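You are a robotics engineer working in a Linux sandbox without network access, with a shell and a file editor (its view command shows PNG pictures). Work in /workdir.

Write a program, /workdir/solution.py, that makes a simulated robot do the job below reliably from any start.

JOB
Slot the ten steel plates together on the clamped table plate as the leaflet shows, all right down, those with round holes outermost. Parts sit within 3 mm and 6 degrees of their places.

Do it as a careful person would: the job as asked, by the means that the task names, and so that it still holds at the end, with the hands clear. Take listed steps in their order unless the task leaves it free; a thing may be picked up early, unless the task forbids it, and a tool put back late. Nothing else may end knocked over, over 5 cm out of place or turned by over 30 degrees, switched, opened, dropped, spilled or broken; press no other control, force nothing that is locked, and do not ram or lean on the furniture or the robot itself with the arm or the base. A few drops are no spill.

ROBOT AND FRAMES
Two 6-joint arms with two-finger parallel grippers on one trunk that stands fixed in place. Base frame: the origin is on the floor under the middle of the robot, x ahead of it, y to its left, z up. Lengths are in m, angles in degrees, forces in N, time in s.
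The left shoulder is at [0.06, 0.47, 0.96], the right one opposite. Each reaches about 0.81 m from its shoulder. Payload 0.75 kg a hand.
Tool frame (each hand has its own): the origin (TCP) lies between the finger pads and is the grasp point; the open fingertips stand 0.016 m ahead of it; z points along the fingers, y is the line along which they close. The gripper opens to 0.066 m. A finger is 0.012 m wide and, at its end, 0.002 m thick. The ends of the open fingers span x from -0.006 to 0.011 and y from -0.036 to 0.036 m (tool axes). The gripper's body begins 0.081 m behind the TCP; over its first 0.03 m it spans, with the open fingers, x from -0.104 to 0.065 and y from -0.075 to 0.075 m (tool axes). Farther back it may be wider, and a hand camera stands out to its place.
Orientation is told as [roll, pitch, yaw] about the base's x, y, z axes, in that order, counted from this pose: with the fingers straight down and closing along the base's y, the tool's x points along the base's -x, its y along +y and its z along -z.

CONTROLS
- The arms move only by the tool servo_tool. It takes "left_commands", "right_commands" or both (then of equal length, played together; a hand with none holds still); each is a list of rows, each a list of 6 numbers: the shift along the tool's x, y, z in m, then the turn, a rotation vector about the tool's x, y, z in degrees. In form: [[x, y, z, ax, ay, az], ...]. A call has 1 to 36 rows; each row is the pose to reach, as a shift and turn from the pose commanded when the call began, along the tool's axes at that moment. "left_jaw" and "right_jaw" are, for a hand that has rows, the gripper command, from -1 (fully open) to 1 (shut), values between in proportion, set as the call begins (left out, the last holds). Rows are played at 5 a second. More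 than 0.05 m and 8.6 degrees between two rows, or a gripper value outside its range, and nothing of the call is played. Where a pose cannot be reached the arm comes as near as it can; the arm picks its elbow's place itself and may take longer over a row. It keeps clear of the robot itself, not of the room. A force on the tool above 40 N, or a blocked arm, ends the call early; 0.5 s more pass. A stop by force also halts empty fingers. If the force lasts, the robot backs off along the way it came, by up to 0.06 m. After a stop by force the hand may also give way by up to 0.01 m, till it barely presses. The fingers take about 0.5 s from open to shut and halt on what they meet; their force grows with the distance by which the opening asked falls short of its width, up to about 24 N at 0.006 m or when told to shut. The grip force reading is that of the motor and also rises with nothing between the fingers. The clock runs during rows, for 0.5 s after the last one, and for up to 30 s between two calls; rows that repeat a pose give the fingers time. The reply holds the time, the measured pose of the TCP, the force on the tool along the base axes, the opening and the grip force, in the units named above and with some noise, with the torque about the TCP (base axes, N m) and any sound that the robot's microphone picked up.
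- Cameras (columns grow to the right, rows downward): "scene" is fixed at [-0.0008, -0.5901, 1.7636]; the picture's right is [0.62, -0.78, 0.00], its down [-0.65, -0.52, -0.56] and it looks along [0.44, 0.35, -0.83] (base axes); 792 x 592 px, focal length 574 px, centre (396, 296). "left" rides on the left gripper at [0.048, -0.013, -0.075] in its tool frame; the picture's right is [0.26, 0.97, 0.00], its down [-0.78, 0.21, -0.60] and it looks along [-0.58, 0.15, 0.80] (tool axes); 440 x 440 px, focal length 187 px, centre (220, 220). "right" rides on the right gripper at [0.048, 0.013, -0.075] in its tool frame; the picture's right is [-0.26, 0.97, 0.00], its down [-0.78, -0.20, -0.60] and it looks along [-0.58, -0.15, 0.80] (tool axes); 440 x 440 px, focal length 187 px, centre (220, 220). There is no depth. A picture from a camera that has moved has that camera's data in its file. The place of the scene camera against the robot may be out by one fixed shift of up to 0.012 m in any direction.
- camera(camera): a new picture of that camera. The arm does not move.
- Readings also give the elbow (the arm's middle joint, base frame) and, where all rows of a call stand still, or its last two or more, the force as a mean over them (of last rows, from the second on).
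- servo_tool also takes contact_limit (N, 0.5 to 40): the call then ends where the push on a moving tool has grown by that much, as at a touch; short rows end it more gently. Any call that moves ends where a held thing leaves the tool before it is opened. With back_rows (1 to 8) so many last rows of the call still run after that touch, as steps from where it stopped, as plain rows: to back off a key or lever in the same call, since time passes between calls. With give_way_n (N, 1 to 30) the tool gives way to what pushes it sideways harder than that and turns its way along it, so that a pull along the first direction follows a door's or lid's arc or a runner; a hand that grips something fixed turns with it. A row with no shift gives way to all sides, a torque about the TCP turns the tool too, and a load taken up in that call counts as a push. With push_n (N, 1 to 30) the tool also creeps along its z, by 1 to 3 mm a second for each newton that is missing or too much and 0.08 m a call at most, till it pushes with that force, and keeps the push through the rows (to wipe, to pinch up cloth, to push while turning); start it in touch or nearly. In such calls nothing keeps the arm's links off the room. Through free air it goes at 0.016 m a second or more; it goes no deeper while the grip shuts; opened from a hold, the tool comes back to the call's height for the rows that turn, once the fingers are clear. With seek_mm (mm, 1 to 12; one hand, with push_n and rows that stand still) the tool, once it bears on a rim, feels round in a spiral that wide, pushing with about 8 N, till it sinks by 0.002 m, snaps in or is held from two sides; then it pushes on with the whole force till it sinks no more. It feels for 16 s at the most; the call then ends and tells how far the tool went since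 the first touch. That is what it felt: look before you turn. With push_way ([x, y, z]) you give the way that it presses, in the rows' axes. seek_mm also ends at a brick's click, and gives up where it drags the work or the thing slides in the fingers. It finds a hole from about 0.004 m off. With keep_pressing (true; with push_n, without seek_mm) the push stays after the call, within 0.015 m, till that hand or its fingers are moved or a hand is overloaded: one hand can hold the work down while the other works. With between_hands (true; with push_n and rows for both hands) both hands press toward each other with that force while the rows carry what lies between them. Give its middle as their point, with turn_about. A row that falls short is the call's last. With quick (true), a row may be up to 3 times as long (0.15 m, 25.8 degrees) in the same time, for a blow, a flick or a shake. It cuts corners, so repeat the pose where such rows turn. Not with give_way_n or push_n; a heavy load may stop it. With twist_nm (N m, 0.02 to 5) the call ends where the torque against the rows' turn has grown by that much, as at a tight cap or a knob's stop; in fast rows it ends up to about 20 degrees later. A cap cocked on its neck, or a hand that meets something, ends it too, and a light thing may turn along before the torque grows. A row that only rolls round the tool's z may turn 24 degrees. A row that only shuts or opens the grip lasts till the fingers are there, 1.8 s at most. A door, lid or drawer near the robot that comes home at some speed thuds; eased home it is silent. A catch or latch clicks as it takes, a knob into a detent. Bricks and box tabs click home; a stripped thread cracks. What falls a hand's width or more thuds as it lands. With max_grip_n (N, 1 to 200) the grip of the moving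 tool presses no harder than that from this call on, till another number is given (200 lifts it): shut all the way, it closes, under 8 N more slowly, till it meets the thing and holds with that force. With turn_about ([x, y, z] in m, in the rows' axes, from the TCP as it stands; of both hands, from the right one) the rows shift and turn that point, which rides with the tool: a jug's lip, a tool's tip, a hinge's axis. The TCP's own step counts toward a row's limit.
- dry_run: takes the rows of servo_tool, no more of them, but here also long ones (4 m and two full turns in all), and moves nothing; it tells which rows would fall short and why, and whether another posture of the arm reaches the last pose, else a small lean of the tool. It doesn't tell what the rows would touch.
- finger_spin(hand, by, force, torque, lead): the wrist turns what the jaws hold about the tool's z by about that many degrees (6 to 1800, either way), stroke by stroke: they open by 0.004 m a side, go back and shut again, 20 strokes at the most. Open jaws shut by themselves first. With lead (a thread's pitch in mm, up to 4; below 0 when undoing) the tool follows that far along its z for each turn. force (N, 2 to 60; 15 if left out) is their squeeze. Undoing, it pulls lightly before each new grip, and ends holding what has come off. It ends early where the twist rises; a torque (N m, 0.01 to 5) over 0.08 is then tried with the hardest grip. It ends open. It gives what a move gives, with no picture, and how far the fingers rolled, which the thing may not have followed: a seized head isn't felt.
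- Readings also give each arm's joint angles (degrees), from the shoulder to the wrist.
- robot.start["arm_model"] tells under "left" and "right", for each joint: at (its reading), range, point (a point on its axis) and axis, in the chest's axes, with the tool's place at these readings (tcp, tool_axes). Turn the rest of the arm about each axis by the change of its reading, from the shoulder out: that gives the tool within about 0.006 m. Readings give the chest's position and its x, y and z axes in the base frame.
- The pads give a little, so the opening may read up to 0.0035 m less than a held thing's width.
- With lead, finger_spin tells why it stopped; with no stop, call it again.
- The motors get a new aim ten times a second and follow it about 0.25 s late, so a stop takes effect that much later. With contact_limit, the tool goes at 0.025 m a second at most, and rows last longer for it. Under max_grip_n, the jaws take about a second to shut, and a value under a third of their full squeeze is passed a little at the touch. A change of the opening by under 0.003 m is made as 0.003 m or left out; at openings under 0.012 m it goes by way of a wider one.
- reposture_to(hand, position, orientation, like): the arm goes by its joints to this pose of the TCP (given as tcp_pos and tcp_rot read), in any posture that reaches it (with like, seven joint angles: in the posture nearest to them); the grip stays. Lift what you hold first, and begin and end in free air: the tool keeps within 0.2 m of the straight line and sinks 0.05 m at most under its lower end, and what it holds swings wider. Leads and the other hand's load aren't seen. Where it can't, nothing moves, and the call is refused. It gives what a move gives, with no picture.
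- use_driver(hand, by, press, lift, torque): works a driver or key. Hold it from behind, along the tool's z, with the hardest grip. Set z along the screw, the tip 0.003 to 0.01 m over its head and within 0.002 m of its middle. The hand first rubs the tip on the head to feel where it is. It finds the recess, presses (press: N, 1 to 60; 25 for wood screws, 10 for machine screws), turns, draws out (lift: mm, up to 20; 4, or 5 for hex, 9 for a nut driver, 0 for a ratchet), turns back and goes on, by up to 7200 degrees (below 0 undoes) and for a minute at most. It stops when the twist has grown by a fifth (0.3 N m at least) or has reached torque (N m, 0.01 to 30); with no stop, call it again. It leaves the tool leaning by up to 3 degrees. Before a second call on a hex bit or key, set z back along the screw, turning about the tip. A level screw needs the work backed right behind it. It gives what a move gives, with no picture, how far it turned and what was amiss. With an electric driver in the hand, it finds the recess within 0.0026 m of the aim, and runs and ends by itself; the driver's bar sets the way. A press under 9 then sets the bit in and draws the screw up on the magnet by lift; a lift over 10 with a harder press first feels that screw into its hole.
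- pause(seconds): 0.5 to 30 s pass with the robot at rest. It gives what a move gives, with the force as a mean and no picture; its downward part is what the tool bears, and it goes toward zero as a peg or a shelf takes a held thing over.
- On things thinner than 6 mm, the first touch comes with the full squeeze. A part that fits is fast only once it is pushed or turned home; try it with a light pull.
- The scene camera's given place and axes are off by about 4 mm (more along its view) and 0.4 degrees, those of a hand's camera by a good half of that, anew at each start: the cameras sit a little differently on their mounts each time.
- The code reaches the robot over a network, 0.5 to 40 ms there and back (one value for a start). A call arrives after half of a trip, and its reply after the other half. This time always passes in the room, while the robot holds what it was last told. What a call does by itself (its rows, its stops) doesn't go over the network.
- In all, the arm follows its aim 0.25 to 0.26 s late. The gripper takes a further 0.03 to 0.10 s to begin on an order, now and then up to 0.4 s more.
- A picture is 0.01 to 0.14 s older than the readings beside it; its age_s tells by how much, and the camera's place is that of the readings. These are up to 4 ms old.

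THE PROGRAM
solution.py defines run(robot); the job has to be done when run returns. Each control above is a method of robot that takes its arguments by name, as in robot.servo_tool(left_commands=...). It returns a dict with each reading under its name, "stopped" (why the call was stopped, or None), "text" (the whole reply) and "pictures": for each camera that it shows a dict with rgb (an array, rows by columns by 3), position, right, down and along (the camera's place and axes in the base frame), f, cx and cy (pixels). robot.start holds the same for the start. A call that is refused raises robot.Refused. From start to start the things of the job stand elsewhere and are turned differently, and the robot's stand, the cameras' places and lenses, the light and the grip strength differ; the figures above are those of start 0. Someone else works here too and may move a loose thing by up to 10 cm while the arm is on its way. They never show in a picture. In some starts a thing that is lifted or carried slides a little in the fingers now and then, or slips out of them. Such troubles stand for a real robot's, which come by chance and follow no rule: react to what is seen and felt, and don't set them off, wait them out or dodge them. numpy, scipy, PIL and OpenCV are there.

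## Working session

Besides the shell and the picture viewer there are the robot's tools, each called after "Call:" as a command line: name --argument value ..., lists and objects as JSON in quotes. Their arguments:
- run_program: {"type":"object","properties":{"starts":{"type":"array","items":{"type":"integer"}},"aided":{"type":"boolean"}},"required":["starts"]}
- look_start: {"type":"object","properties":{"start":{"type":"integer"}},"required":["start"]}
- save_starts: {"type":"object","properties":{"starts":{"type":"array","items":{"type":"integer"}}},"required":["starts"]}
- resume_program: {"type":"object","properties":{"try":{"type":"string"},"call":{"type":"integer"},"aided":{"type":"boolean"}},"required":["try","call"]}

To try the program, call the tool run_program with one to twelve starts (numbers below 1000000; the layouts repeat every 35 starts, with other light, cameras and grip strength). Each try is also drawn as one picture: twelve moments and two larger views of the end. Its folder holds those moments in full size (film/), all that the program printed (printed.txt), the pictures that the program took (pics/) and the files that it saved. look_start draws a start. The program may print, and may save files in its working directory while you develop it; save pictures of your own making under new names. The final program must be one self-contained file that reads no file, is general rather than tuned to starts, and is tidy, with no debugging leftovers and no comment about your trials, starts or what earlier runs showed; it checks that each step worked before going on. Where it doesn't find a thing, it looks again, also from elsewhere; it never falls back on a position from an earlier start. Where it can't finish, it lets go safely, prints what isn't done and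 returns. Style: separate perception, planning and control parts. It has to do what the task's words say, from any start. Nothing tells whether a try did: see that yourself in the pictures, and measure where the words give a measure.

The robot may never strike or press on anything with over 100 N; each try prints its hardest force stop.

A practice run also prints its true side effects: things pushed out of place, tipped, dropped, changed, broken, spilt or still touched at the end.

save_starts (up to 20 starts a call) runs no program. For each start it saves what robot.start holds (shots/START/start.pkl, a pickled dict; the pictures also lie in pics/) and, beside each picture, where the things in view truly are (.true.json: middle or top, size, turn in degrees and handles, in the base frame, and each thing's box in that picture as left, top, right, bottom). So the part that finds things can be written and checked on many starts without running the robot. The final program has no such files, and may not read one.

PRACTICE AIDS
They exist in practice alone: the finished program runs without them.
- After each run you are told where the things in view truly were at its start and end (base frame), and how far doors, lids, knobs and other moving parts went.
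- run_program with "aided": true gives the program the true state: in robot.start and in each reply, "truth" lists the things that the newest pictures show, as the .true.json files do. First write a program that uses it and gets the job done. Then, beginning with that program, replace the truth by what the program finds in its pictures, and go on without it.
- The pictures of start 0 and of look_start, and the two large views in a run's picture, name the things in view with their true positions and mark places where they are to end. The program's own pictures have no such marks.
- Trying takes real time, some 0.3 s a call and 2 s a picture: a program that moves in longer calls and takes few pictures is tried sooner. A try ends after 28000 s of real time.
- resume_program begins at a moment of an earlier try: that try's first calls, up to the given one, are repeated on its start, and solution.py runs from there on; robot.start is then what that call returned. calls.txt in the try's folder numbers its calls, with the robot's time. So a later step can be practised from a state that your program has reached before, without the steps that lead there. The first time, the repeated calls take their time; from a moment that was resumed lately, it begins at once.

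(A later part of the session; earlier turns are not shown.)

```bash
cd /workdir && ls && wc -l src/* && cat mk.sh && cat src/a_head.py src/b_track.py
```

```text
__pycache__
an10.py
an11.py
an12.py
an13.py
an14.sh
an15.py
an3.py
an4.py
an5.py
an6.py
an7.py
an8.py
an9.py
base.py
dbg.py
dbg_run.py
ed.py
ed1.py
exp1.py
exp10.py
exp2.py
exp3.py
exp4.py
exp5.py
exp6.py
exp7.py
exp8.py
exp9.py
exp_common.py
fit1.py
fit2.py
lay.py
log.txt
m1.py
mk.sh
mont.py
o1.txt
o2.txt
off.py
p1.py
p2.py
p3.py
pics
rows.pkl
runs
shots
solution.py
src
src_v13
src_v15
src_v22
src_v24
src_v25
src_v28
start0
t1.py
t10.py
t11.py
t12.py
t13.py
t14.py
t15.py
t16.py
t17.py
t18.py
t2.py
t3.py
t4.py
t5.py
t6.py
t7.py
t8.py
t9.py
util.py
v
  188 src/a_head.py
  280 src/b_track.py
  286 src/c_arm.py
  327 src/d_sight.py
  185 src/e_plan.py
  384 src/f_job.py
  256 src/g_main.py
 1906 total
#!/bin/bash
if [ "$1" = final ]; then cat src/[a-g]_*.py > solution.py; else cat src/[a-g]_*.py dbg.py dbg_run.py "$@" > solution.py; fi
python3 -m pyflakes solution.py 2>/dev/null | head
python3 -c "import runpy; runpy.run_path('solution.py')['run']; print('imports')"
"""Slot ten steel plates together on the clamped table plate."""
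from contextlib import suppress

import cv2
import numpy as np
from scipy.spatial import ConvexHull, cKDTree
from scipy.spatial.transform import Rotation

# ======================================================================================
# Geometry: poses are 4 x 4 matrices, small changes are (shift in m, turn in rad)
# ======================================================================================
DEG = np.pi / 180


def pose(position=(0, 0, 0), axes=None):
    out = np.eye(4)
    out[:3, 3] = position
    if axes is not None:
        out[:3, :3] = axes
    return out


def shift(x=0.0, y=0.0, z=0.0):
    return pose((x, y, z))


def turn(axis, degrees):
    return pose(axes=Rotation.from_euler(axis, degrees, degrees=True).as_matrix())


def inverse(a):
    return pose(-a[:3, :3].T @ a[:3, 3], a[:3, :3].T)


def apply(a, points):
    return np.asarray(points, float) @ a[:3, :3].T + a[:3, 3]


def change(d):
    return pose(d[:3], Rotation.from_rotvec(d[3:]).as_matrix())


def difference(a, b):
    """The change that leads from pose a to pose b, along the axes of a."""
    d = inverse(a) @ b
    return np.r_[d[:3, 3], Rotation.from_matrix(d[:3, :3]).as_rotvec()]


def spread(mm, degrees):
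    """A covariance from standard deviations of shift and turn."""
    return np.diag(np.r_[np.ones(3) * mm * 1e-3, np.ones(3) * degrees * DEG] ** 2)


def about(point, covariance):
    """A covariance of changes about a point, told about the origin."""
    lever = np.eye(6)
    lever[:3, 3:] = np.cross(point, np.eye(3)).T
    return lever @ covariance @ lever.T


def between(a, b, share):
    return a @ change(difference(a, b) * share)


def box(x, y, z):
    return np.array([(a, b, c) for a in x for b in y for c in z], float)


# ======================================================================================
# The parts. A plate's frame: x along it, y through it, z up from the edge that it rests on
# ======================================================================================
THICK, HEIGHT, PITCH = 0.004, 0.050, 0.050
TAB_DEPTH, TAB_WIDTH, TAB_AT = 0.006, 0.030, 0.050
SLOT_WIDTH, CHAMFER, HOLE_RADIUS = 0.0048, 0.002, 0.008
LONG, SHORT = 0.270, 0.170
TABLE_SIZE = (0.176, 0.276, 0.006)
LONG_SEATS = (np.arange(4) - 1.5) * PITCH
SHORT_SEATS = (np.arange(6) - 2.5) * PITCH
CLAMPS = [(0.097 * a, 0.100 * b) for a in (-1, 1) for b in (-1, 1)]


def circle(x, y, radius):
    angles = np.linspace(0, -2 * np.pi, 24, endpoint=False)
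    return np.c_[x + radius * np.cos(angles), y + radius * np.sin(angles)]


def rectangle(x, y, width, height):
    return np.array([(-1, -1), (1, -1), (1, 1), (-1, 1)]) * (width / 2, height / 2) + (x, y)


class Shape:
    """A flat part: loops (the material on their left) drawn out to a thickness."""
    CELL = 0.00025

    def __init__(self, loops, faces, frame):
        self.faces, self.frame = faces, frame
        self.low, self.high = loops[0].min(0), loops[0].max(0)
        self.solid = np.zeros(np.ceil((self.high - self.low) / self.CELL).astype(int)[::-1] + 1, np.uint8)
        cv2.fillPoly(self.solid, [np.round((c - self.low) / self.CELL).astype(np.int32) for c in loops], 1)
        self.solid = cv2.erode(self.solid, np.ones((3, 3), np.uint8), borderValue=0).astype(bool)
        self.weight = self.solid.sum() * self.CELL ** 2 * (faces[1] - faces[0]) * 78000
        edges = []
        for number, loop in enumerate(loops):
            runs = np.roll(loop, -1, 0) - loop
            lengths = np.linalg.norm(runs, axis=1)
            runs = runs / lengths[:, None]
            walls = np.c_[runs[:, 1], -runs[:, 0], np.zeros(len(runs))]
            for face, side in zip(faces, (-1, 1)):
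                for start, run, length, wall in zip(loop, runs, lengths, walls):
                    count = int(np.ceil(length / 0.001))
                    for along in (np.arange(count) + 0.5) * length / count:
                        edges.append(np.r_[start + run * along, face, run, 0, 0, 0, side, wall, length / count, number])
            for k, corner in enumerate(loop):
                if runs[k - 1, 0] * runs[k, 1] - runs[k - 1, 1] * runs[k, 0] > 0.5:
                    for depth in np.linspace(*faces, 5)[1:-1]:
                        edges.append(np.r_[corner, depth, 0, 0, 1, walls[k - 1], walls[k], 0.0013, number])
        edges = np.array(edges)
        axes = frame[:3, :3].T
        self.points = apply(frame, edges[:, :3])
        self.tangents, self.normals, self.walls = (edges[:, k:k + 3] @ axes for k in (3, 6, 9))
        self.lengths, self.loop = edges[:, 12], edges[:, 13].astype(int)

    def hides(self, eye, points):
        """Which points (own frame) lie behind the part as seen from the eye."""
        back = inverse(self.frame)
        eye, points = apply(back, eye), apply(back, points)
        rays = eye - points
        rays[np.abs(rays) < 1e-9] = 1e-9
        low = (np.r_[self.low, self.faces[0] + 0.0002] - points) / rays
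        high = (np.r_[self.high, self.faces[1] - 0.0002] - points) / rays
        enter = np.maximum(np.minimum(low, high).max(1), 0)
        leave = np.minimum(np.maximum(low, high).min(1), 1)
        hidden = leave > enter
        steps = enter[hidden, None] + (leave - enter)[hidden, None] * np.linspace(0.02, 0.98, 7)
        cells = (points[hidden, None, :2] + rays[hidden, None, :2] * steps[..., None] - self.low) / self.CELL
        cells = np.clip(np.round(cells).astype(int), 0, np.array(self.solid.shape[::-1]) - 1)
        hidden[hidden] = self.solid[cells[..., 1], cells[..., 0]].any(1)
        return hidden


def plate_shape(length, holed):
    def slot(x, edge, way):
        half, inward = SLOT_WIDTH / 2, edge + way * CHAMFER
        side = [(half + CHAMFER, edge), (half, inward), (half, HEIGHT / 2)]
        return [(x - way * a, b) for a, b in side] + [(x + way * a, b) for a, b in side[::-1]]

    def tab(x):
        half = TAB_WIDTH / 2
        side = [(half, 0), (half, CHAMFER - TAB_DEPTH), (half - CHAMFER, -TAB_DEPTH)]
        return [(x - a, b) for a, b in side] + [(x + a, b) for a, b in side[::-1]]

    if length == LONG:
        seats = SHORT_SEATS
        bottom = tab(-TAB_AT) + tab(TAB_AT)
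        top = [p for x in seats[::-1] for p in slot(x, HEIGHT, -1)]
    else:
        seats = LONG_SEATS
        bottom, top = [p for x in seats for p in slot(x, 0, 1)], []
    end = length / 2
    outline = np.array([(-end, 0)] + bottom + [(end, 0), (end, HEIGHT)] + top + [(-end, HEIGHT)])
    holes = [circle(x + PITCH / 2, HEIGHT / 2, HOLE_RADIUS) for x in seats[:-1]] if holed else []
    return Shape([outline] + holes, (-THICK / 2, THICK / 2), turn('x', 90))


def table_shape():
    holes = [circle(x + PITCH / 2, y + PITCH / 2, HOLE_RADIUS) for x in LONG_SEATS[:-1] for y in SHORT_SEATS[:-1]]
    slots = [rectangle(x, y, SLOT_WIDTH, TAB_WIDTH + 0.0005)[::-1] for x in LONG_SEATS for y in (-TAB_AT, TAB_AT)]
    return Shape([rectangle(0, 0, *TABLE_SIZE[:2])] + holes + slots, (-TABLE_SIZE[2], 0), np.eye(4))


PLATE_SHAPES = {(length, holed): plate_shape(length, holed) for length in (LONG, SHORT) for holed in (False, True)}
TABLE_SHAPE = table_shape()

# The gripper in its tool frame, as convex pieces. A finger: z, its span in x, its span outward.
FINGER = np.vstack([box(x, d, (z,)) for z, x, d in (
    (0.017, (-0.005, 0.006), (0.000, 0.003)), (-0.022, (-0.018, 0.019), (0.003, 0.018)),
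    (-0.046, (-0.028, 0.029), (0.005, 0.026)), (-0.058, (-0.028, 0.024), (0.006, 0.026)),
    (-0.080, (-0.020, 0.018), (0.007, 0.026)))])
PAD = (0, 0, 0.005)
GRIPPER_BODY = [box((-0.022, 0.022), (-0.075, 0.075), (-0.102, -0.078)),
                box((-0.038, 0.030), (-0.030, 0.030), (-0.200, -0.080)),
                box((-0.110, -0.030), (-0.023, 0.023), (-0.140, -0.095)),
                box((0.020, 0.066), (-0.024, 0.024), (-0.096, -0.072))]


def fingers(width):
    return [(FINGER + (0, width / 2, 0)) * (1, side, 1) for side in (-1, 1)]


# ======================================================================================
# Perception: the parts' edges are fitted to the pictures
# ======================================================================================
class Frame:
    """A pose in a parent frame (or the room), with what is known of it before a fit."""

    def __init__(self, local, parent=None, shape=None):
        self.local, self.parent, self.shape = local, parent, shape
        self.expected, self.covariance = local, None

    def expect(self, local, covariance):
        self.local, self.expected, self.covariance = local, local, covariance

    def chain(self):
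        return [self] + (self.parent.chain() if self.parent else [])

    @property
    def world(self):
        return self.parent.world @ self.local if self.parent else self.local


def camera_pose(picture):
    axes = np.array([picture['right'], picture['down'], picture['along']]).T
    return pose(picture['position'], Rotation.from_matrix(axes).as_matrix())


class View:
    """A picture, the frame of its camera and the pixels that the robot hides."""
    BINS = 12

    def __init__(self, picture, frame):
        self.frame, self.rgb = frame, np.ascontiguousarray(picture['rgb'])
        self.focal, self.centre = picture['f'], np.array([picture['cx'], picture['cy']]) - 0.5
        self.size = np.array(self.rgb.shape[1::-1])
        self.image = cv2.GaussianBlur(np.sqrt(self.rgb.astype(np.float32) / 255 + 0.02), (0, 0), 0.7)
        self.slope = [cv2.Sobel(self.image, cv2.CV_32F, 1 - k, k, ksize=3, scale=0.125) for k in (0, 1)]
        strength = np.sqrt((self.slope[0] ** 2 + self.slope[1] ** 2).sum(2))
        self.noise = max(float(np.percentile(strength, 35)), 0.003)
        self.hidden = np.zeros(self.rgb.shape[:2], np.uint8)
        self.maps = {}

    def pixels(self, local):
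        return local[..., :2] / np.maximum(local[..., 2:], 1e-3) * self.focal + self.centre

    def project(self, points):
        return self.pixels(apply(inverse(self.frame.world), points))

    def hide(self, corners, margin):
        """Leave out the pixels of a convex solid, given by its corners in the room."""
        near = 0.004
        local = apply(inverse(self.frame.world), corners)
        front, back = local[local[:, 2] > near], local[local[:, 2] <= near]
        if len(front):
            cuts = [a + (b - a) * (a[2] - near) / (a[2] - b[2]) for a in front for b in back]
            hull = cv2.convexHull(np.round(self.pixels(np.array(list(front) + cuts))).astype(np.int32))
            cv2.fillConvexPoly(self.hidden, hull, 1)
            cv2.polylines(self.hidden, [hull], True, 1, 2 * margin + 1)

    def clear(self, pixels):
        inside = ((pixels > 3) & (pixels < self.size - 4)).all(-1)
        cells = np.clip(np.round(pixels).astype(int), 0, self.size - 1)
        return inside & (self.hidden[cells[..., 1], cells[..., 0]] == 0)

    @staticmethod
    def sample(image, pixels):
        flat = pixels.reshape(len(pixels), -1, 2).astype(np.float32)
        values = cv2.remap(image, flat[..., 0], flat[..., 1], cv2.INTER_LINEAR, borderMode=cv2.BORDER_REPLICATE)
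        return values.reshape(pixels.shape[:-1] + image.shape[2:])

    def saturate(self, strength):
        return strength ** 2 / (strength ** 2 + (3 * self.noise) ** 2)

    def edge_maps(self, blur):
        """For each direction, how much an edge across it stands out near each pixel."""
        if not self.maps:
            maps = []
            for angle in np.arange(self.BINS) * np.pi / self.BINS:
                c, s = np.float32(np.cos(angle)), np.float32(np.sin(angle))
                across = np.linalg.norm(self.slope[0] * c + self.slope[1] * s, axis=2)
                along = np.linalg.norm(self.slope[1] * c - self.slope[0] * s, axis=2)
                maps.append(self.saturate(np.maximum(across - 1.5 * along, 0)) * (self.hidden == 0))
            self.maps[0] = maps
        if blur not in self.maps:
            grow = np.ones((2 * (blur // 2) + 1,) * 2, np.uint8)
            grown = [cv2.dilate(cv2.GaussianBlur(m, (0, 0), 0.8), grow) for m in self.maps[0]]
            maps = np.array([cv2.GaussianBlur(m, (0, 0), 0.5 * blur) - 0.7 * cv2.GaussianBlur(m, (0, 0), 3 + 2 * blur)
                             for m in grown])
            maps[:, [0, -1]] = maps[:, :, [0, -1]] = 0
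            self.maps[blur] = maps
        return self.maps[blur]

    def find_edges(self, pixels, normals, reach):
        """Distance along each normal to the likeliest edge within reach, and its weight."""
        steps = np.arange(-reach - 1, reach + 1.01, 0.5)
        tangents = normals[:, ::-1] * (-1, 1)
        spots = (pixels[:, None, None] + normals[:, None, None] * steps[:, None, None]
                 + tangents[:, None, None] * np.array([-1.2, 0, 1.2])[:, None])
        gx, gy = (self.sample(g, spots).mean(2) for g in self.slope)
        nx, ny = normals[:, 0, None, None], normals[:, 1, None, None]
        across, along = np.linalg.norm(gx * nx + gy * ny, axis=2), np.linalg.norm(gy * nx - gx * ny, axis=2)
        before, middle, after = across[:, :-2], across[:, 1:-1], across[:, 2:]
        strength = np.maximum(middle - along[:, 1:-1], 0) * ((middle > before) & (middle >= after))
        best = np.argmax(np.sqrt(strength) * np.exp(-(steps[1:-1] / reach) ** 2), axis=1)
        before, middle, after, strength = (a[np.arange(len(best)), best] for a in (before, middle, after, strength))
        peak = np.clip(0.25 * (after - before) / np.maximum(2 * middle - before - after, 1e-9), -0.25, 0.25)
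        return steps[1:-1][best] + peak, self.saturate(strength)


class Outline:
    """Samples on those edges of a part that a view should show. Edges that fall on one line count once."""

    def __init__(self, view, part, solids, spacing=2.5):
        self.view, self.part = view, part
        shape, place, eye = part.shape, part.world, view.frame.world[:3, 3]
        rays = apply(inverse(place), eye) - shape.points
        keep = np.flatnonzero(np.maximum((rays * shape.normals).sum(1), (rays * shape.walls).sum(1)) > 0)
        points = apply(place, shape.points[keep])
        ahead = apply(inverse(view.frame.world), points)[:, 2] > 0.02
        keep = keep[ahead & view.clear(view.project(points))]
        ends = [view.project(apply(place, shape.points[keep] + k * shape.tangents[keep] * shape.lengths[keep, None]))
                for k in (0, 1)]
        run = np.cumsum(np.linalg.norm(ends[1] - ends[0], axis=1)) // spacing
        keep = keep[np.diff(run, prepend=0) > 0]
        for solid in solids:
            back = inverse(solid.world)
            keep = keep[~solid.shape.hides(apply(back, eye), apply(back @ place, shape.points[keep]))]
        pixels = view.project(apply(place, shape.points[keep]))
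        crowd = cKDTree(pixels).query_ball_point(pixels, spacing / 2, return_length=True)
        keep = keep[np.diff(np.cumsum(1 / crowd) // 1, prepend=0) > 0]
        self.index, self.points, self.tangents = keep, shape.points[keep], shape.tangents[keep]

    def __len__(self):
        return len(self.index)

    def drawn(self):
        """The samples in camera axes, their pixels and the edge normals there."""
        place = inverse(self.view.frame.world) @ self.part.world
        local = apply(place, self.points)
        pixels = self.view.pixels(local)
        run = self.view.pixels(local + self.tangents @ place[:3, :3].T * 1e-4) - pixels
        return local, pixels, run[:, ::-1] * (-1, 1) / np.maximum(np.linalg.norm(run, axis=1, keepdims=True), 1e-12)

    def motion(self, free):
        """How the samples' pixels move with a change of each free frame: samples x 2 x (6 per frame)."""
        local = self.drawn()[0]
        camera = self.view.frame.world
        lens = np.zeros((len(self), 2, 3))
        lens[:, 0, 0] = lens[:, 1, 1] = 1
        lens[:, :, 2] = -local[:, :2] / local[:, 2:]
        lens *= (self.view.focal / local[:, 2])[:, None, None]
        blocks = []
        for frame in free:
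            sign = (frame in self.part.chain()) - (frame in self.view.frame.chain())
            relative = inverse(frame.world) @ camera
            by_shift = sign * lens @ relative[:3, :3].T
            blocks += [by_shift, np.cross(apply(relative, local)[:, None], by_shift)]
        return np.concatenate(blocks, axis=2)

    def support(self):
        """For each sample, how well the picture shows an edge right there (0 to 1)."""
        if not len(self):
            return np.zeros(0)
        _, pixels, normals = self.drawn()
        distance, weight = self.view.find_edges(pixels, normals, 1.5)
        return weight * np.exp(-(distance / 0.9) ** 2)


class Fit:
    """Moves the free frames until the parts' edges lie on the edges in the views."""
    PIXEL_ERROR = 1.5

    def __init__(self, views, parts, free, solids):
        self.views, self.parts, self.free, self.solids = views, parts, free, solids
        self.covariance = None

    def outlines(self, spacing=2.5):
        found = [Outline(view, part, self.solids, spacing) for view in self.views for part in self.parts]
        return [outline for outline in found if len(outline)]

    def state(self):
        return [frame.local for frame in self.free]

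    def restore(self, state):
        for frame, local in zip(self.free, state):
            frame.local = local

    def move(self, step):
        for frame, d in zip(self.free, step.reshape(-1, 6)):
            frame.local = frame.local @ change(d)

    def prior(self):
        """The free frames' offsets from what was expected, and the weight of that expectation."""
        weight = np.zeros((6 * len(self.free),) * 2)
        for k, frame in enumerate(self.free):
            weight[6 * k:6 * k + 6, 6 * k:6 * k + 6] = np.linalg.inv(frame.covariance)
        return np.concatenate([difference(frame.expected, frame.local) for frame in self.free]), weight

    def refine(self, reaches=(4, 3, 2, 2, 1.5, 1.5)):
        outlines = []
        for count, reach in enumerate(reaches):
            if count % 3 == 0:
                outlines = self.outlines()
            offset, prior = self.prior()
            rows, distances, weights = [np.zeros((0, len(offset)))], [[]], [[]]
            for outline in outlines:
                _, pixels, normals = outline.drawn()
                distance, weight = outline.view.find_edges(pixels, normals, reach)
                rows.append(np.einsum('ni,nij->nj', normals, outline.motion(self.free)))
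                distances.append(distance)
                weights.append(weight / self.PIXEL_ERROR ** 2)
            rows, distances, weights = np.vstack(rows), np.concatenate(distances), np.concatenate(weights)
            step = np.zeros(len(offset))
            for _ in range(4):
                robust = weights / (1 + ((distances - rows @ step) / (0.45 * reach)) ** 2) ** 2
                normal = rows.T @ (rows * robust[:, None]) + prior
                step = np.linalg.solve(normal, rows.T @ (robust * distances) - prior @ offset)
            self.move(step)
            self.covariance = np.linalg.inv(normal)

    def score(self, sizes):
        """How well the views show the parts; no view counts for more than the given number of samples."""
        offset, prior = self.prior()
        outlines = self.outlines()
        seen = [np.concatenate([[]] + [o.support() - 0.25 for o in outlines if o.view is view]) for view in self.views]
        return sum(s.sum() * min(size / max(len(s), 1), 1) for s, size in zip(seen, sizes)) - 1.5 * offset @ prior @ offset

    def search(self, tries=3):
        """Look for the poses all over their expected spread, then refine the best few."""
        start, rng = self.state(), np.random.default_rng(0)
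        outlines = self.outlines()
        sizes = [sum(len(o) for o in outlines if o.view is view) + 20 for view in self.views]
        outlines = self.outlines(6.0)
        candidates = [np.zeros(6 * len(self.free))]
        if outlines:
            candidates += self.coarse_steps(outlines, rng, tries)
        results = []
        for step in candidates:
            self.restore(start)
            self.move(step)
            self.refine((3, 2, 2, 1.5))
            results.append((self.score(sizes), len(results), self.state()))
        self.restore(max(results)[2])
        self.refine((2, 1.5, 1.5))

    def coarse_steps(self, outlines, rng, count):
        offset, prior = self.prior()
        root = np.linalg.cholesky(np.linalg.inv(prior))
        drawn = []
        for outline in outlines:
            _, pixels, normals = outline.drawn()
            bins = np.round(np.arctan2(normals[:, 1], normals[:, 0]) * View.BINS / np.pi).astype(int) % View.BINS
            drawn.append((outline.view, pixels.astype(np.float32), bins, outline.motion(self.free)))
        moves = np.vstack([motion.reshape(-1, len(offset)) for *_, motion in drawn])
        seen = moves.T @ moves * 2 / len(moves)

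        def scores(steps, blur):
            total = -0.25 * np.einsum('ki,ij,kj->k', steps + offset, prior, steps + offset)
            for view, pixels, bins, motion in drawn:
                moved = (steps @ motion.reshape(-1, len(offset)).T).astype(np.float32).reshape(len(steps), -1, 2)
                cells = np.clip(moved + pixels + 0.5, 0, view.size - 1).astype(np.int32)
                total += view.edge_maps(blur)[bins, cells[..., 1], cells[..., 0]].sum(1)
            return total

        def distinct(steps, values, apart, limit):
            steps, chosen = steps[np.argsort(-values)], []
            while len(steps) and len(chosen) < limit:
                chosen.append(steps[0])
                gaps = steps - steps[0]
                steps = steps[np.einsum('ki,ij,kj->k', gaps, seen, gaps) > apart ** 2]
            return np.array(chosen)

        steps = rng.standard_normal((2500, len(offset))) @ root.T * 1.2 - offset
        for blur, keep in ((8, 60), (6, 50), (4, 40), (4, 30), (2, 20), (2, 12)):
            best = distinct(steps, scores(steps, blur), 0.5 * blur, keep)
            scatter = np.linalg.cholesky(np.linalg.inv(prior + seen * 6 / blur ** 2))
            steps = np.repeat(best, 900 // keep, axis=0)
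            steps = np.vstack([best, steps + rng.standard_normal(steps.shape) @ scatter.T * 0.8])
        return list(distinct(steps, scores(steps, 2), 2.0, count))
```

```bash
cd /workdir && cat src/c_arm.py
```

```text
# ======================================================================================
# Control: one arm, with its sag, its friction and the error of its readings
# ======================================================================================
FINGERS_DOWN = pose(axes=np.diag([-1.0, 1.0, -1.0]))
JOINTS = [0, 1, 3, 4, 5, 6]
OPEN = 0.066
STRETCHED, BENT, WELL_BENT = 29, 36, 50
SHOULDER, ELBOW = 1, 2


class Trouble(Exception):
    """A step did not work."""


def tool_pose(reply, hand):
    axes = Rotation.from_euler('xyz', reply[hand + '_tcp_rot'], degrees=True).as_matrix()
    return pose(reply[hand + '_tcp_pos'], axes) @ FINGERS_DOWN


class Kinematics:
    def __init__(self, model, chest):
        self.rest = np.radians(model['at'])[JOINTS]
        self.limits = np.radians(model['range'])[JOINTS]
        self.points = apply(chest, np.array(model['point'])[JOINTS])
        axes = np.array(model['axis'])[JOINTS] @ chest[:3, :3].T
        self.axes = axes / np.linalg.norm(axes, axis=1, keepdims=True)
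        self.tool = chest @ pose(model['tcp'], Rotation.from_matrix(np.array(model['tool_axes']).T).as_matrix())
        self.shoulder, self.wrist = self.points[1], apply(inverse(self.tool), self.points[4])
        self.links = np.linalg.norm([self.points[2] - self.shoulder, self.points[4] - self.points[2]], axis=1)
        self.zeros = self.rest[1:3] - self.bends(self.tool)

    def bends(self, tool):
        """The upper arm's angle from upright and the elbow's bend that bring the wrist behind this tool pose."""
        (upper, fore), way = self.links, apply(tool, self.wrist) - self.shoulder
        bend = np.arccos(np.clip((way @ way - upper ** 2 - fore ** 2) / (2 * upper * fore), -1, 1))
        rise = np.arctan2(fore * np.sin(bend), upper + fore * np.cos(bend))
        return np.array([np.arctan2(np.hypot(*way[:2]), way[2]) - rise, bend])

    def posture(self, tool):
        """The joint angles for a pose with the elbow up and the wrist bent down."""
        way, rest = apply(tool, self.wrist) - self.shoulder, self.points[4] - self.shoulder
        waist = self.rest[0] + (np.arctan2(way[1], way[0]) - np.arctan2(rest[1], rest[0])) * self.axes[0, 2]
        angles = np.r_[waist, self.bends(tool) + self.zeros, 0, 1, 0]
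        angles[5] = difference(self.forward(angles)[0], tool)[5] * np.sign(self.axes[5] @ self.tool[:3, 2])
        angles = self.solve(tool, angles)[0]
        if np.sin(angles[4]) < 0:
            angles[3:] = angles[3] + np.pi, -angles[4], angles[5] + np.pi
        return (angles + np.pi) % (2 * np.pi) - np.pi

    def forward(self, angles):
        """The tool's pose, its Jacobian and the joints' places."""
        turns = Rotation.from_rotvec(self.axes * (angles - self.rest)[:, None]).as_matrix()
        chain, axes, points = np.eye(4), [], []
        for rotation, axis, point in zip(turns, self.axes, self.points):
            axes.append(chain[:3, :3] @ axis)
            points.append(apply(chain, point))
            chain = chain @ pose(point - rotation @ point, rotation)
        tool, axes, points = chain @ self.tool, np.array(axes), np.array(points)
        return tool, np.vstack([np.cross(axes, tool[:3, 3] - points).T, axes.T]), points

    def solve(self, target, angles, resting=()):
        """Joint angles for a pose, near the given ones, and how far (m) they miss it. Resting joints stay."""
        angles, scale = np.array(angles), np.repeat([1, 0.05 if resting else 0.2], 3)
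        for _ in range(40):
            tool, jacobian, _ = self.forward(angles)
            error = (difference(tool, target).reshape(2, 3) @ tool[:3, :3].T).ravel() * scale
            if np.linalg.norm(error) < 1e-5:
                break
            jacobian = jacobian * scale[:, None] * [joint not in resting for joint in range(6)]
            step = np.linalg.solve(jacobian.T @ jacobian + 2e-5 * np.eye(6), jacobian.T @ error)
            angles += step * min(1, 0.5 / np.abs(step).max())
            angles[2] = max(angles[2], 16 * DEG)
        return angles, np.linalg.norm(error)


class ReadingError:
    """Learns from pictures how far the tool truly is from where it is read (a Gaussian process)."""

    def __init__(self):
        self.places, self.errors, self.noises = [], [], []

    @staticmethod
    def place(reading, load):
        return np.r_[reading[:3, 3] / 0.25, reading[:3, :3].ravel() / 1.3, load / 6]

    @staticmethod
    def kernel(a, b):
        gap = np.linalg.norm(a[:, None] - b, axis=2)
        return (np.kron(np.ones_like(gap), spread(11, 2.2)) + np.kron(np.exp(-gap ** 2 / 2), spread(3, 1.2))
                + np.kron(np.exp(-gap / 0.4), spread(1.2, 0.4)))

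    def add(self, reading, load, true, covariance):
        axes = np.kron(np.eye(2), true[:3, :3])
        self.places.append(self.place(reading, load))
        self.errors.append(np.r_[true[:3, 3] - reading[:3, 3],
                                 Rotation.from_matrix(true[:3, :3] @ reading[:3, :3].T).as_rotvec()])
        self.noises.append(axes @ covariance @ axes.T)

    def at(self, reading, load):
        """The error (room axes) expected at a reading, and its covariance."""
        here = self.place(reading, load)[None]
        own = self.kernel(here, here)
        if not self.places:
            return np.zeros(6), own
        places = np.array(self.places)
        ages = np.arange(len(places))[::-1]
        near = np.argsort(np.linalg.norm(places - here, axis=1) + 0.002 * ages)[:14]
        known = self.kernel(places[near], places[near])
        for k, index in enumerate(near):
            known[6 * k:6 * k + 6, 6 * k:6 * k + 6] += self.noises[index] + spread(0.6, 0.25) * min(ages[index], 2)
        cross = self.kernel(here, places[near])
        gain = np.linalg.solve(known, cross.T).T
        return gain @ np.array(self.errors)[near].ravel(), own - gain @ cross.T

    @staticmethod
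    def applied(reading, error):
        return pose(reading[:3, 3] + error[:3], Rotation.from_rotvec(error[3:]).as_matrix() @ reading[:3, :3])


class Arm:
    """Loads are lists of (force on the tool in room axes, where it acts in tool axes)."""
    STIFFNESS = np.array([60.0, 188.0, 270.0, 55.0, 60.0, 20.0])
    FRICTION = np.array([0.13, 0.10, 0.12, 0.08, 0.17, 0.15]) * DEG
    RUBBING = np.array([1.0, 1.0, 0.8, 0.6, 0.65, 1.0])
    LEARNING = np.array([0.35, 0.35, 0.1, 0.2, 0.1, 0.2])
    SHOULDER_MARGIN, MOST_LAG = 2.5 * DEG, 3.85 * DEG

    def __init__(self, robot, hand):
        start = robot.start
        self.robot, self.hand, self.reply = robot, hand, start
        self.side = 1 if hand == 'left' else -1
        chest = pose(start['chest position'], np.array(start['chest axes']).T)
        self.kinematics = Kinematics(start['arm_model'][hand], chest)
        self.error = ReadingError()
        self.command = self.reading
        self.loads = []
        self.lag_bias = np.zeros((2, 6))

    @property
    def reading(self):
        return tool_pose(self.reply, self.hand)

    @property
    def width(self):
        return self.reply[self.hand + '_width']

    @property
    def angles(self):
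        return self.kinematics.solve(self.reading, np.radians(self.reply[self.hand + '_joint angles'])[JOINTS])[0]

    @property
    def load(self):
        return -sum(force[2] for force, _ in self.loads)

    def believed(self):
        """The tool's true pose as far as it is known, and the covariance of that in tool axes."""
        error, covariance = self.error.at(self.reading, self.load)
        tool = self.error.applied(self.reading, error)
        axes = np.kron(np.eye(2), tool[:3, :3])
        return tool, axes.T @ covariance @ axes

    @property
    def tool(self):
        return self.believed()[0]

    def reading_for(self, tool):
        return self.error.applied(tool, -self.error.at(tool, self.load)[0])

    def bends(self, tool):
        return self.kinematics.bends(self.reading_for(tool)) + self.kinematics.zeros

    def reaches(self, tool, bend=BENT):
        """Whether the arm reaches a pose with its elbow bent by at least so many degrees."""
        shoulder, elbow = self.bends(tool)
        return shoulder <= self.kinematics.limits[1, 1] - self.SHOULDER_MARGIN and elbow >= bend * DEG

    def at_ease(self, tool, bend=BENT):
        """Whether a pose is in reach and well off the wrist's limits and its stretched-out posture."""
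        if not self.reaches(tool, bend):
            return False
        wrist, limits = self.kinematics.posture(self.reading_for(tool))[3:], self.kinematics.limits[3:]
        room = np.minimum(wrist - limits[:, 0], limits[:, 1] - wrist)
        return (room > np.radians([8, 8, 3])).all() and wrist[1] > 13 * DEG

    def lags(self, angles, loads):
        """How far each joint stays from its command while it turns forward (row 0) and backward (row 1)."""
        tool, jacobian, points = self.kinematics.forward(angles)
        wrist = -np.cross(jacobian[3:].T, points[4] - points)[:, 2]
        own = (wrist * (0, 6.1, 3.0, 0, 0, 0) - jacobian[2] * (0, 3.5, 2.6, 1.6, 1.1, 0)) / self.STIFFNESS
        wrench = sum((np.r_[force, np.cross(tool[:3, :3] @ point, force)] for force, point in loads), np.zeros(6))
        sag = own + wrench @ jacobian / self.STIFFNESS
        friction = self.RUBBING * (self.FRICTION + 0.36 * np.abs(own) + 0.31 * np.abs(sag))
        return np.array([sag - friction, sag + friction]) + self.lag_bias

    def call(self, control, command, **arguments):
        try:
            self.reply = control(**arguments)
        except self.robot.Refused as refusal:
            raise Trouble('a move of the %s arm was refused: %s' % (self.hand, refusal))
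        self.command = command
        if self.reply['stopped']:
            self.command = self.reading
            raise Trouble('the %s arm was stopped: %s' % (self.hand, self.reply['stopped']))

    def send(self, commands, jaw=None, **options):
        """Play commanded poses; steps too long for one row are split."""
        poses = [self.command]
        for command in commands:
            start = poses[-1]
            step = difference(start, command)
            count = int(np.ceil(max(np.linalg.norm(step[:3]) / 0.045, np.linalg.norm(step[3:]) / (7.5 * DEG), 1)))
            poses += [between(start, command, (k + 1) / count) for k in range(count)]
        if jaw is not None:
            options[self.hand + '_jaw'] = float(np.clip(1 - 2 * jaw / OPEN, -1, 1))
        for first in range(1, len(poses), 36):
            chunk = poses[first:first + 36]
            rows = [(difference(self.command, p) / np.array([1, 1, 1, DEG, DEG, DEG])).tolist() for p in chunk]
            self.call(self.robot.servo_tool, chunk[-1], **{self.hand + '_commands': rows}, **options)

    def track(self, path, loads, resting, **options):
        """Run along joint waypoints, one to a row, with each joint's lag taken up in advance."""
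        previous = self.angles
        forward, backward = self.lags(previous, self.loads)
        lag = previous - self.kinematics.solve(self.command, previous)[0]
        state = np.clip((lag - forward) / np.maximum(backward - forward, 0.05 * DEG), -0.5, 1.5)
        way, commands = np.zeros(6), []
        for row, angles in enumerate(path[:1] + path):
            moving = np.abs(angles - previous) > 0.04 * DEG
            way = np.where(moving, np.sign(angles - previous), way)
            previous = np.where(moving & (row > 0), angles, previous)
            state = np.where(way == 0, state, way < 0)
            state[list(resting)] = np.clip(state[ELBOW], 0.25, 0.8)
            share = min(row / min(len(path), 4), 1)
            forward, backward = (1 - share) * self.lags(angles, self.loads) + share * self.lags(angles, loads)
            lag = forward + state * np.maximum(backward - forward, 0.05 * DEG)
            commands.append(self.kinematics.forward(previous - lag)[0])
        self.loads = loads
        self.send(commands + commands[-1:] * 2, **options)
        return way

    def joint_path(self, tools, speed, resting):
        """Joint waypoints through true tool poses at a speed in m/s, along straight lines unless joints rest."""
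        here, path = self.reading, [self.angles]
        for goal in map(self.reading_for, tools):
            step = difference(here, goal)
            count = int(np.ceil(max(np.linalg.norm(step[:3]), 0.2 * np.linalg.norm(step[3:]), 1e-6) / (0.2 * speed)))
            for share in [1] if resting else np.arange(1, count + 1) / count:
                angles, miss = self.kinematics.solve(between(here, goal, share), path[-1], resting)
                if miss > 0.004:
                    raise Trouble('the %s arm does not reach that far' % self.hand)
                path += list(np.linspace(path[-1], angles, 1 + (count if resting else 1))[1:])
            here = goal
        return path[1:]

    def move(self, *tools, speed=0.08, loads=None, free=True, resting=(), **options):
        """Move through true tool poses. In free air, what is left over improves the model of the lags."""
        path = self.joint_path(tools, speed, resting)
        if loads is not None:
            path += path[-1:] * (4 - len(path))
        way = self.track(path, self.loads if loads is None else loads, resting, **options)
        if free:
            left_over = np.clip(self.angles - path[-1], -0.5 * DEG, 0.5 * DEG)
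            self.lag_bias += self.LEARNING * left_over * np.array([way > 0, way < 0])

    def nudge(self, tool):
        """Add what is missing to the command, the shoulder left at rest, so that friction gives way in the end."""
        angles = self.angles
        goal = self.kinematics.solve(self.reading_for(tool), angles, [SHOULDER])[0]
        step = np.clip(goal - angles, -0.4 * DEG, 0.4 * DEG)
        self.send([self.kinematics.forward(self.kinematics.solve(self.command, angles)[0] + step)[0]] * 2)

    def can_raise(self, loads):
        """Whether the shoulder's motor is strong enough to raise these loads from here."""
        return self.lags(self.angles, loads)[1, 1] < self.MOST_LAG

    def swing(self, tool):
        """Go to a pose in free air by the joints."""
        goal = self.reading_for(tool)
        like = np.insert(np.degrees(self.kinematics.posture(goal)), 2, 0)
        orientation = Rotation.from_matrix((goal @ FINGERS_DOWN)[:3, :3]).as_euler('xyz', degrees=True)
        self.call(self.robot.reposture_to, goal, hand=self.hand, position=goal[:3, 3].tolist(),
                  orientation=orientation.tolist(), like=like.tolist())

    def set_jaw(self, width, **options):
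        self.send([self.command] * 5, jaw=width, **options)
```

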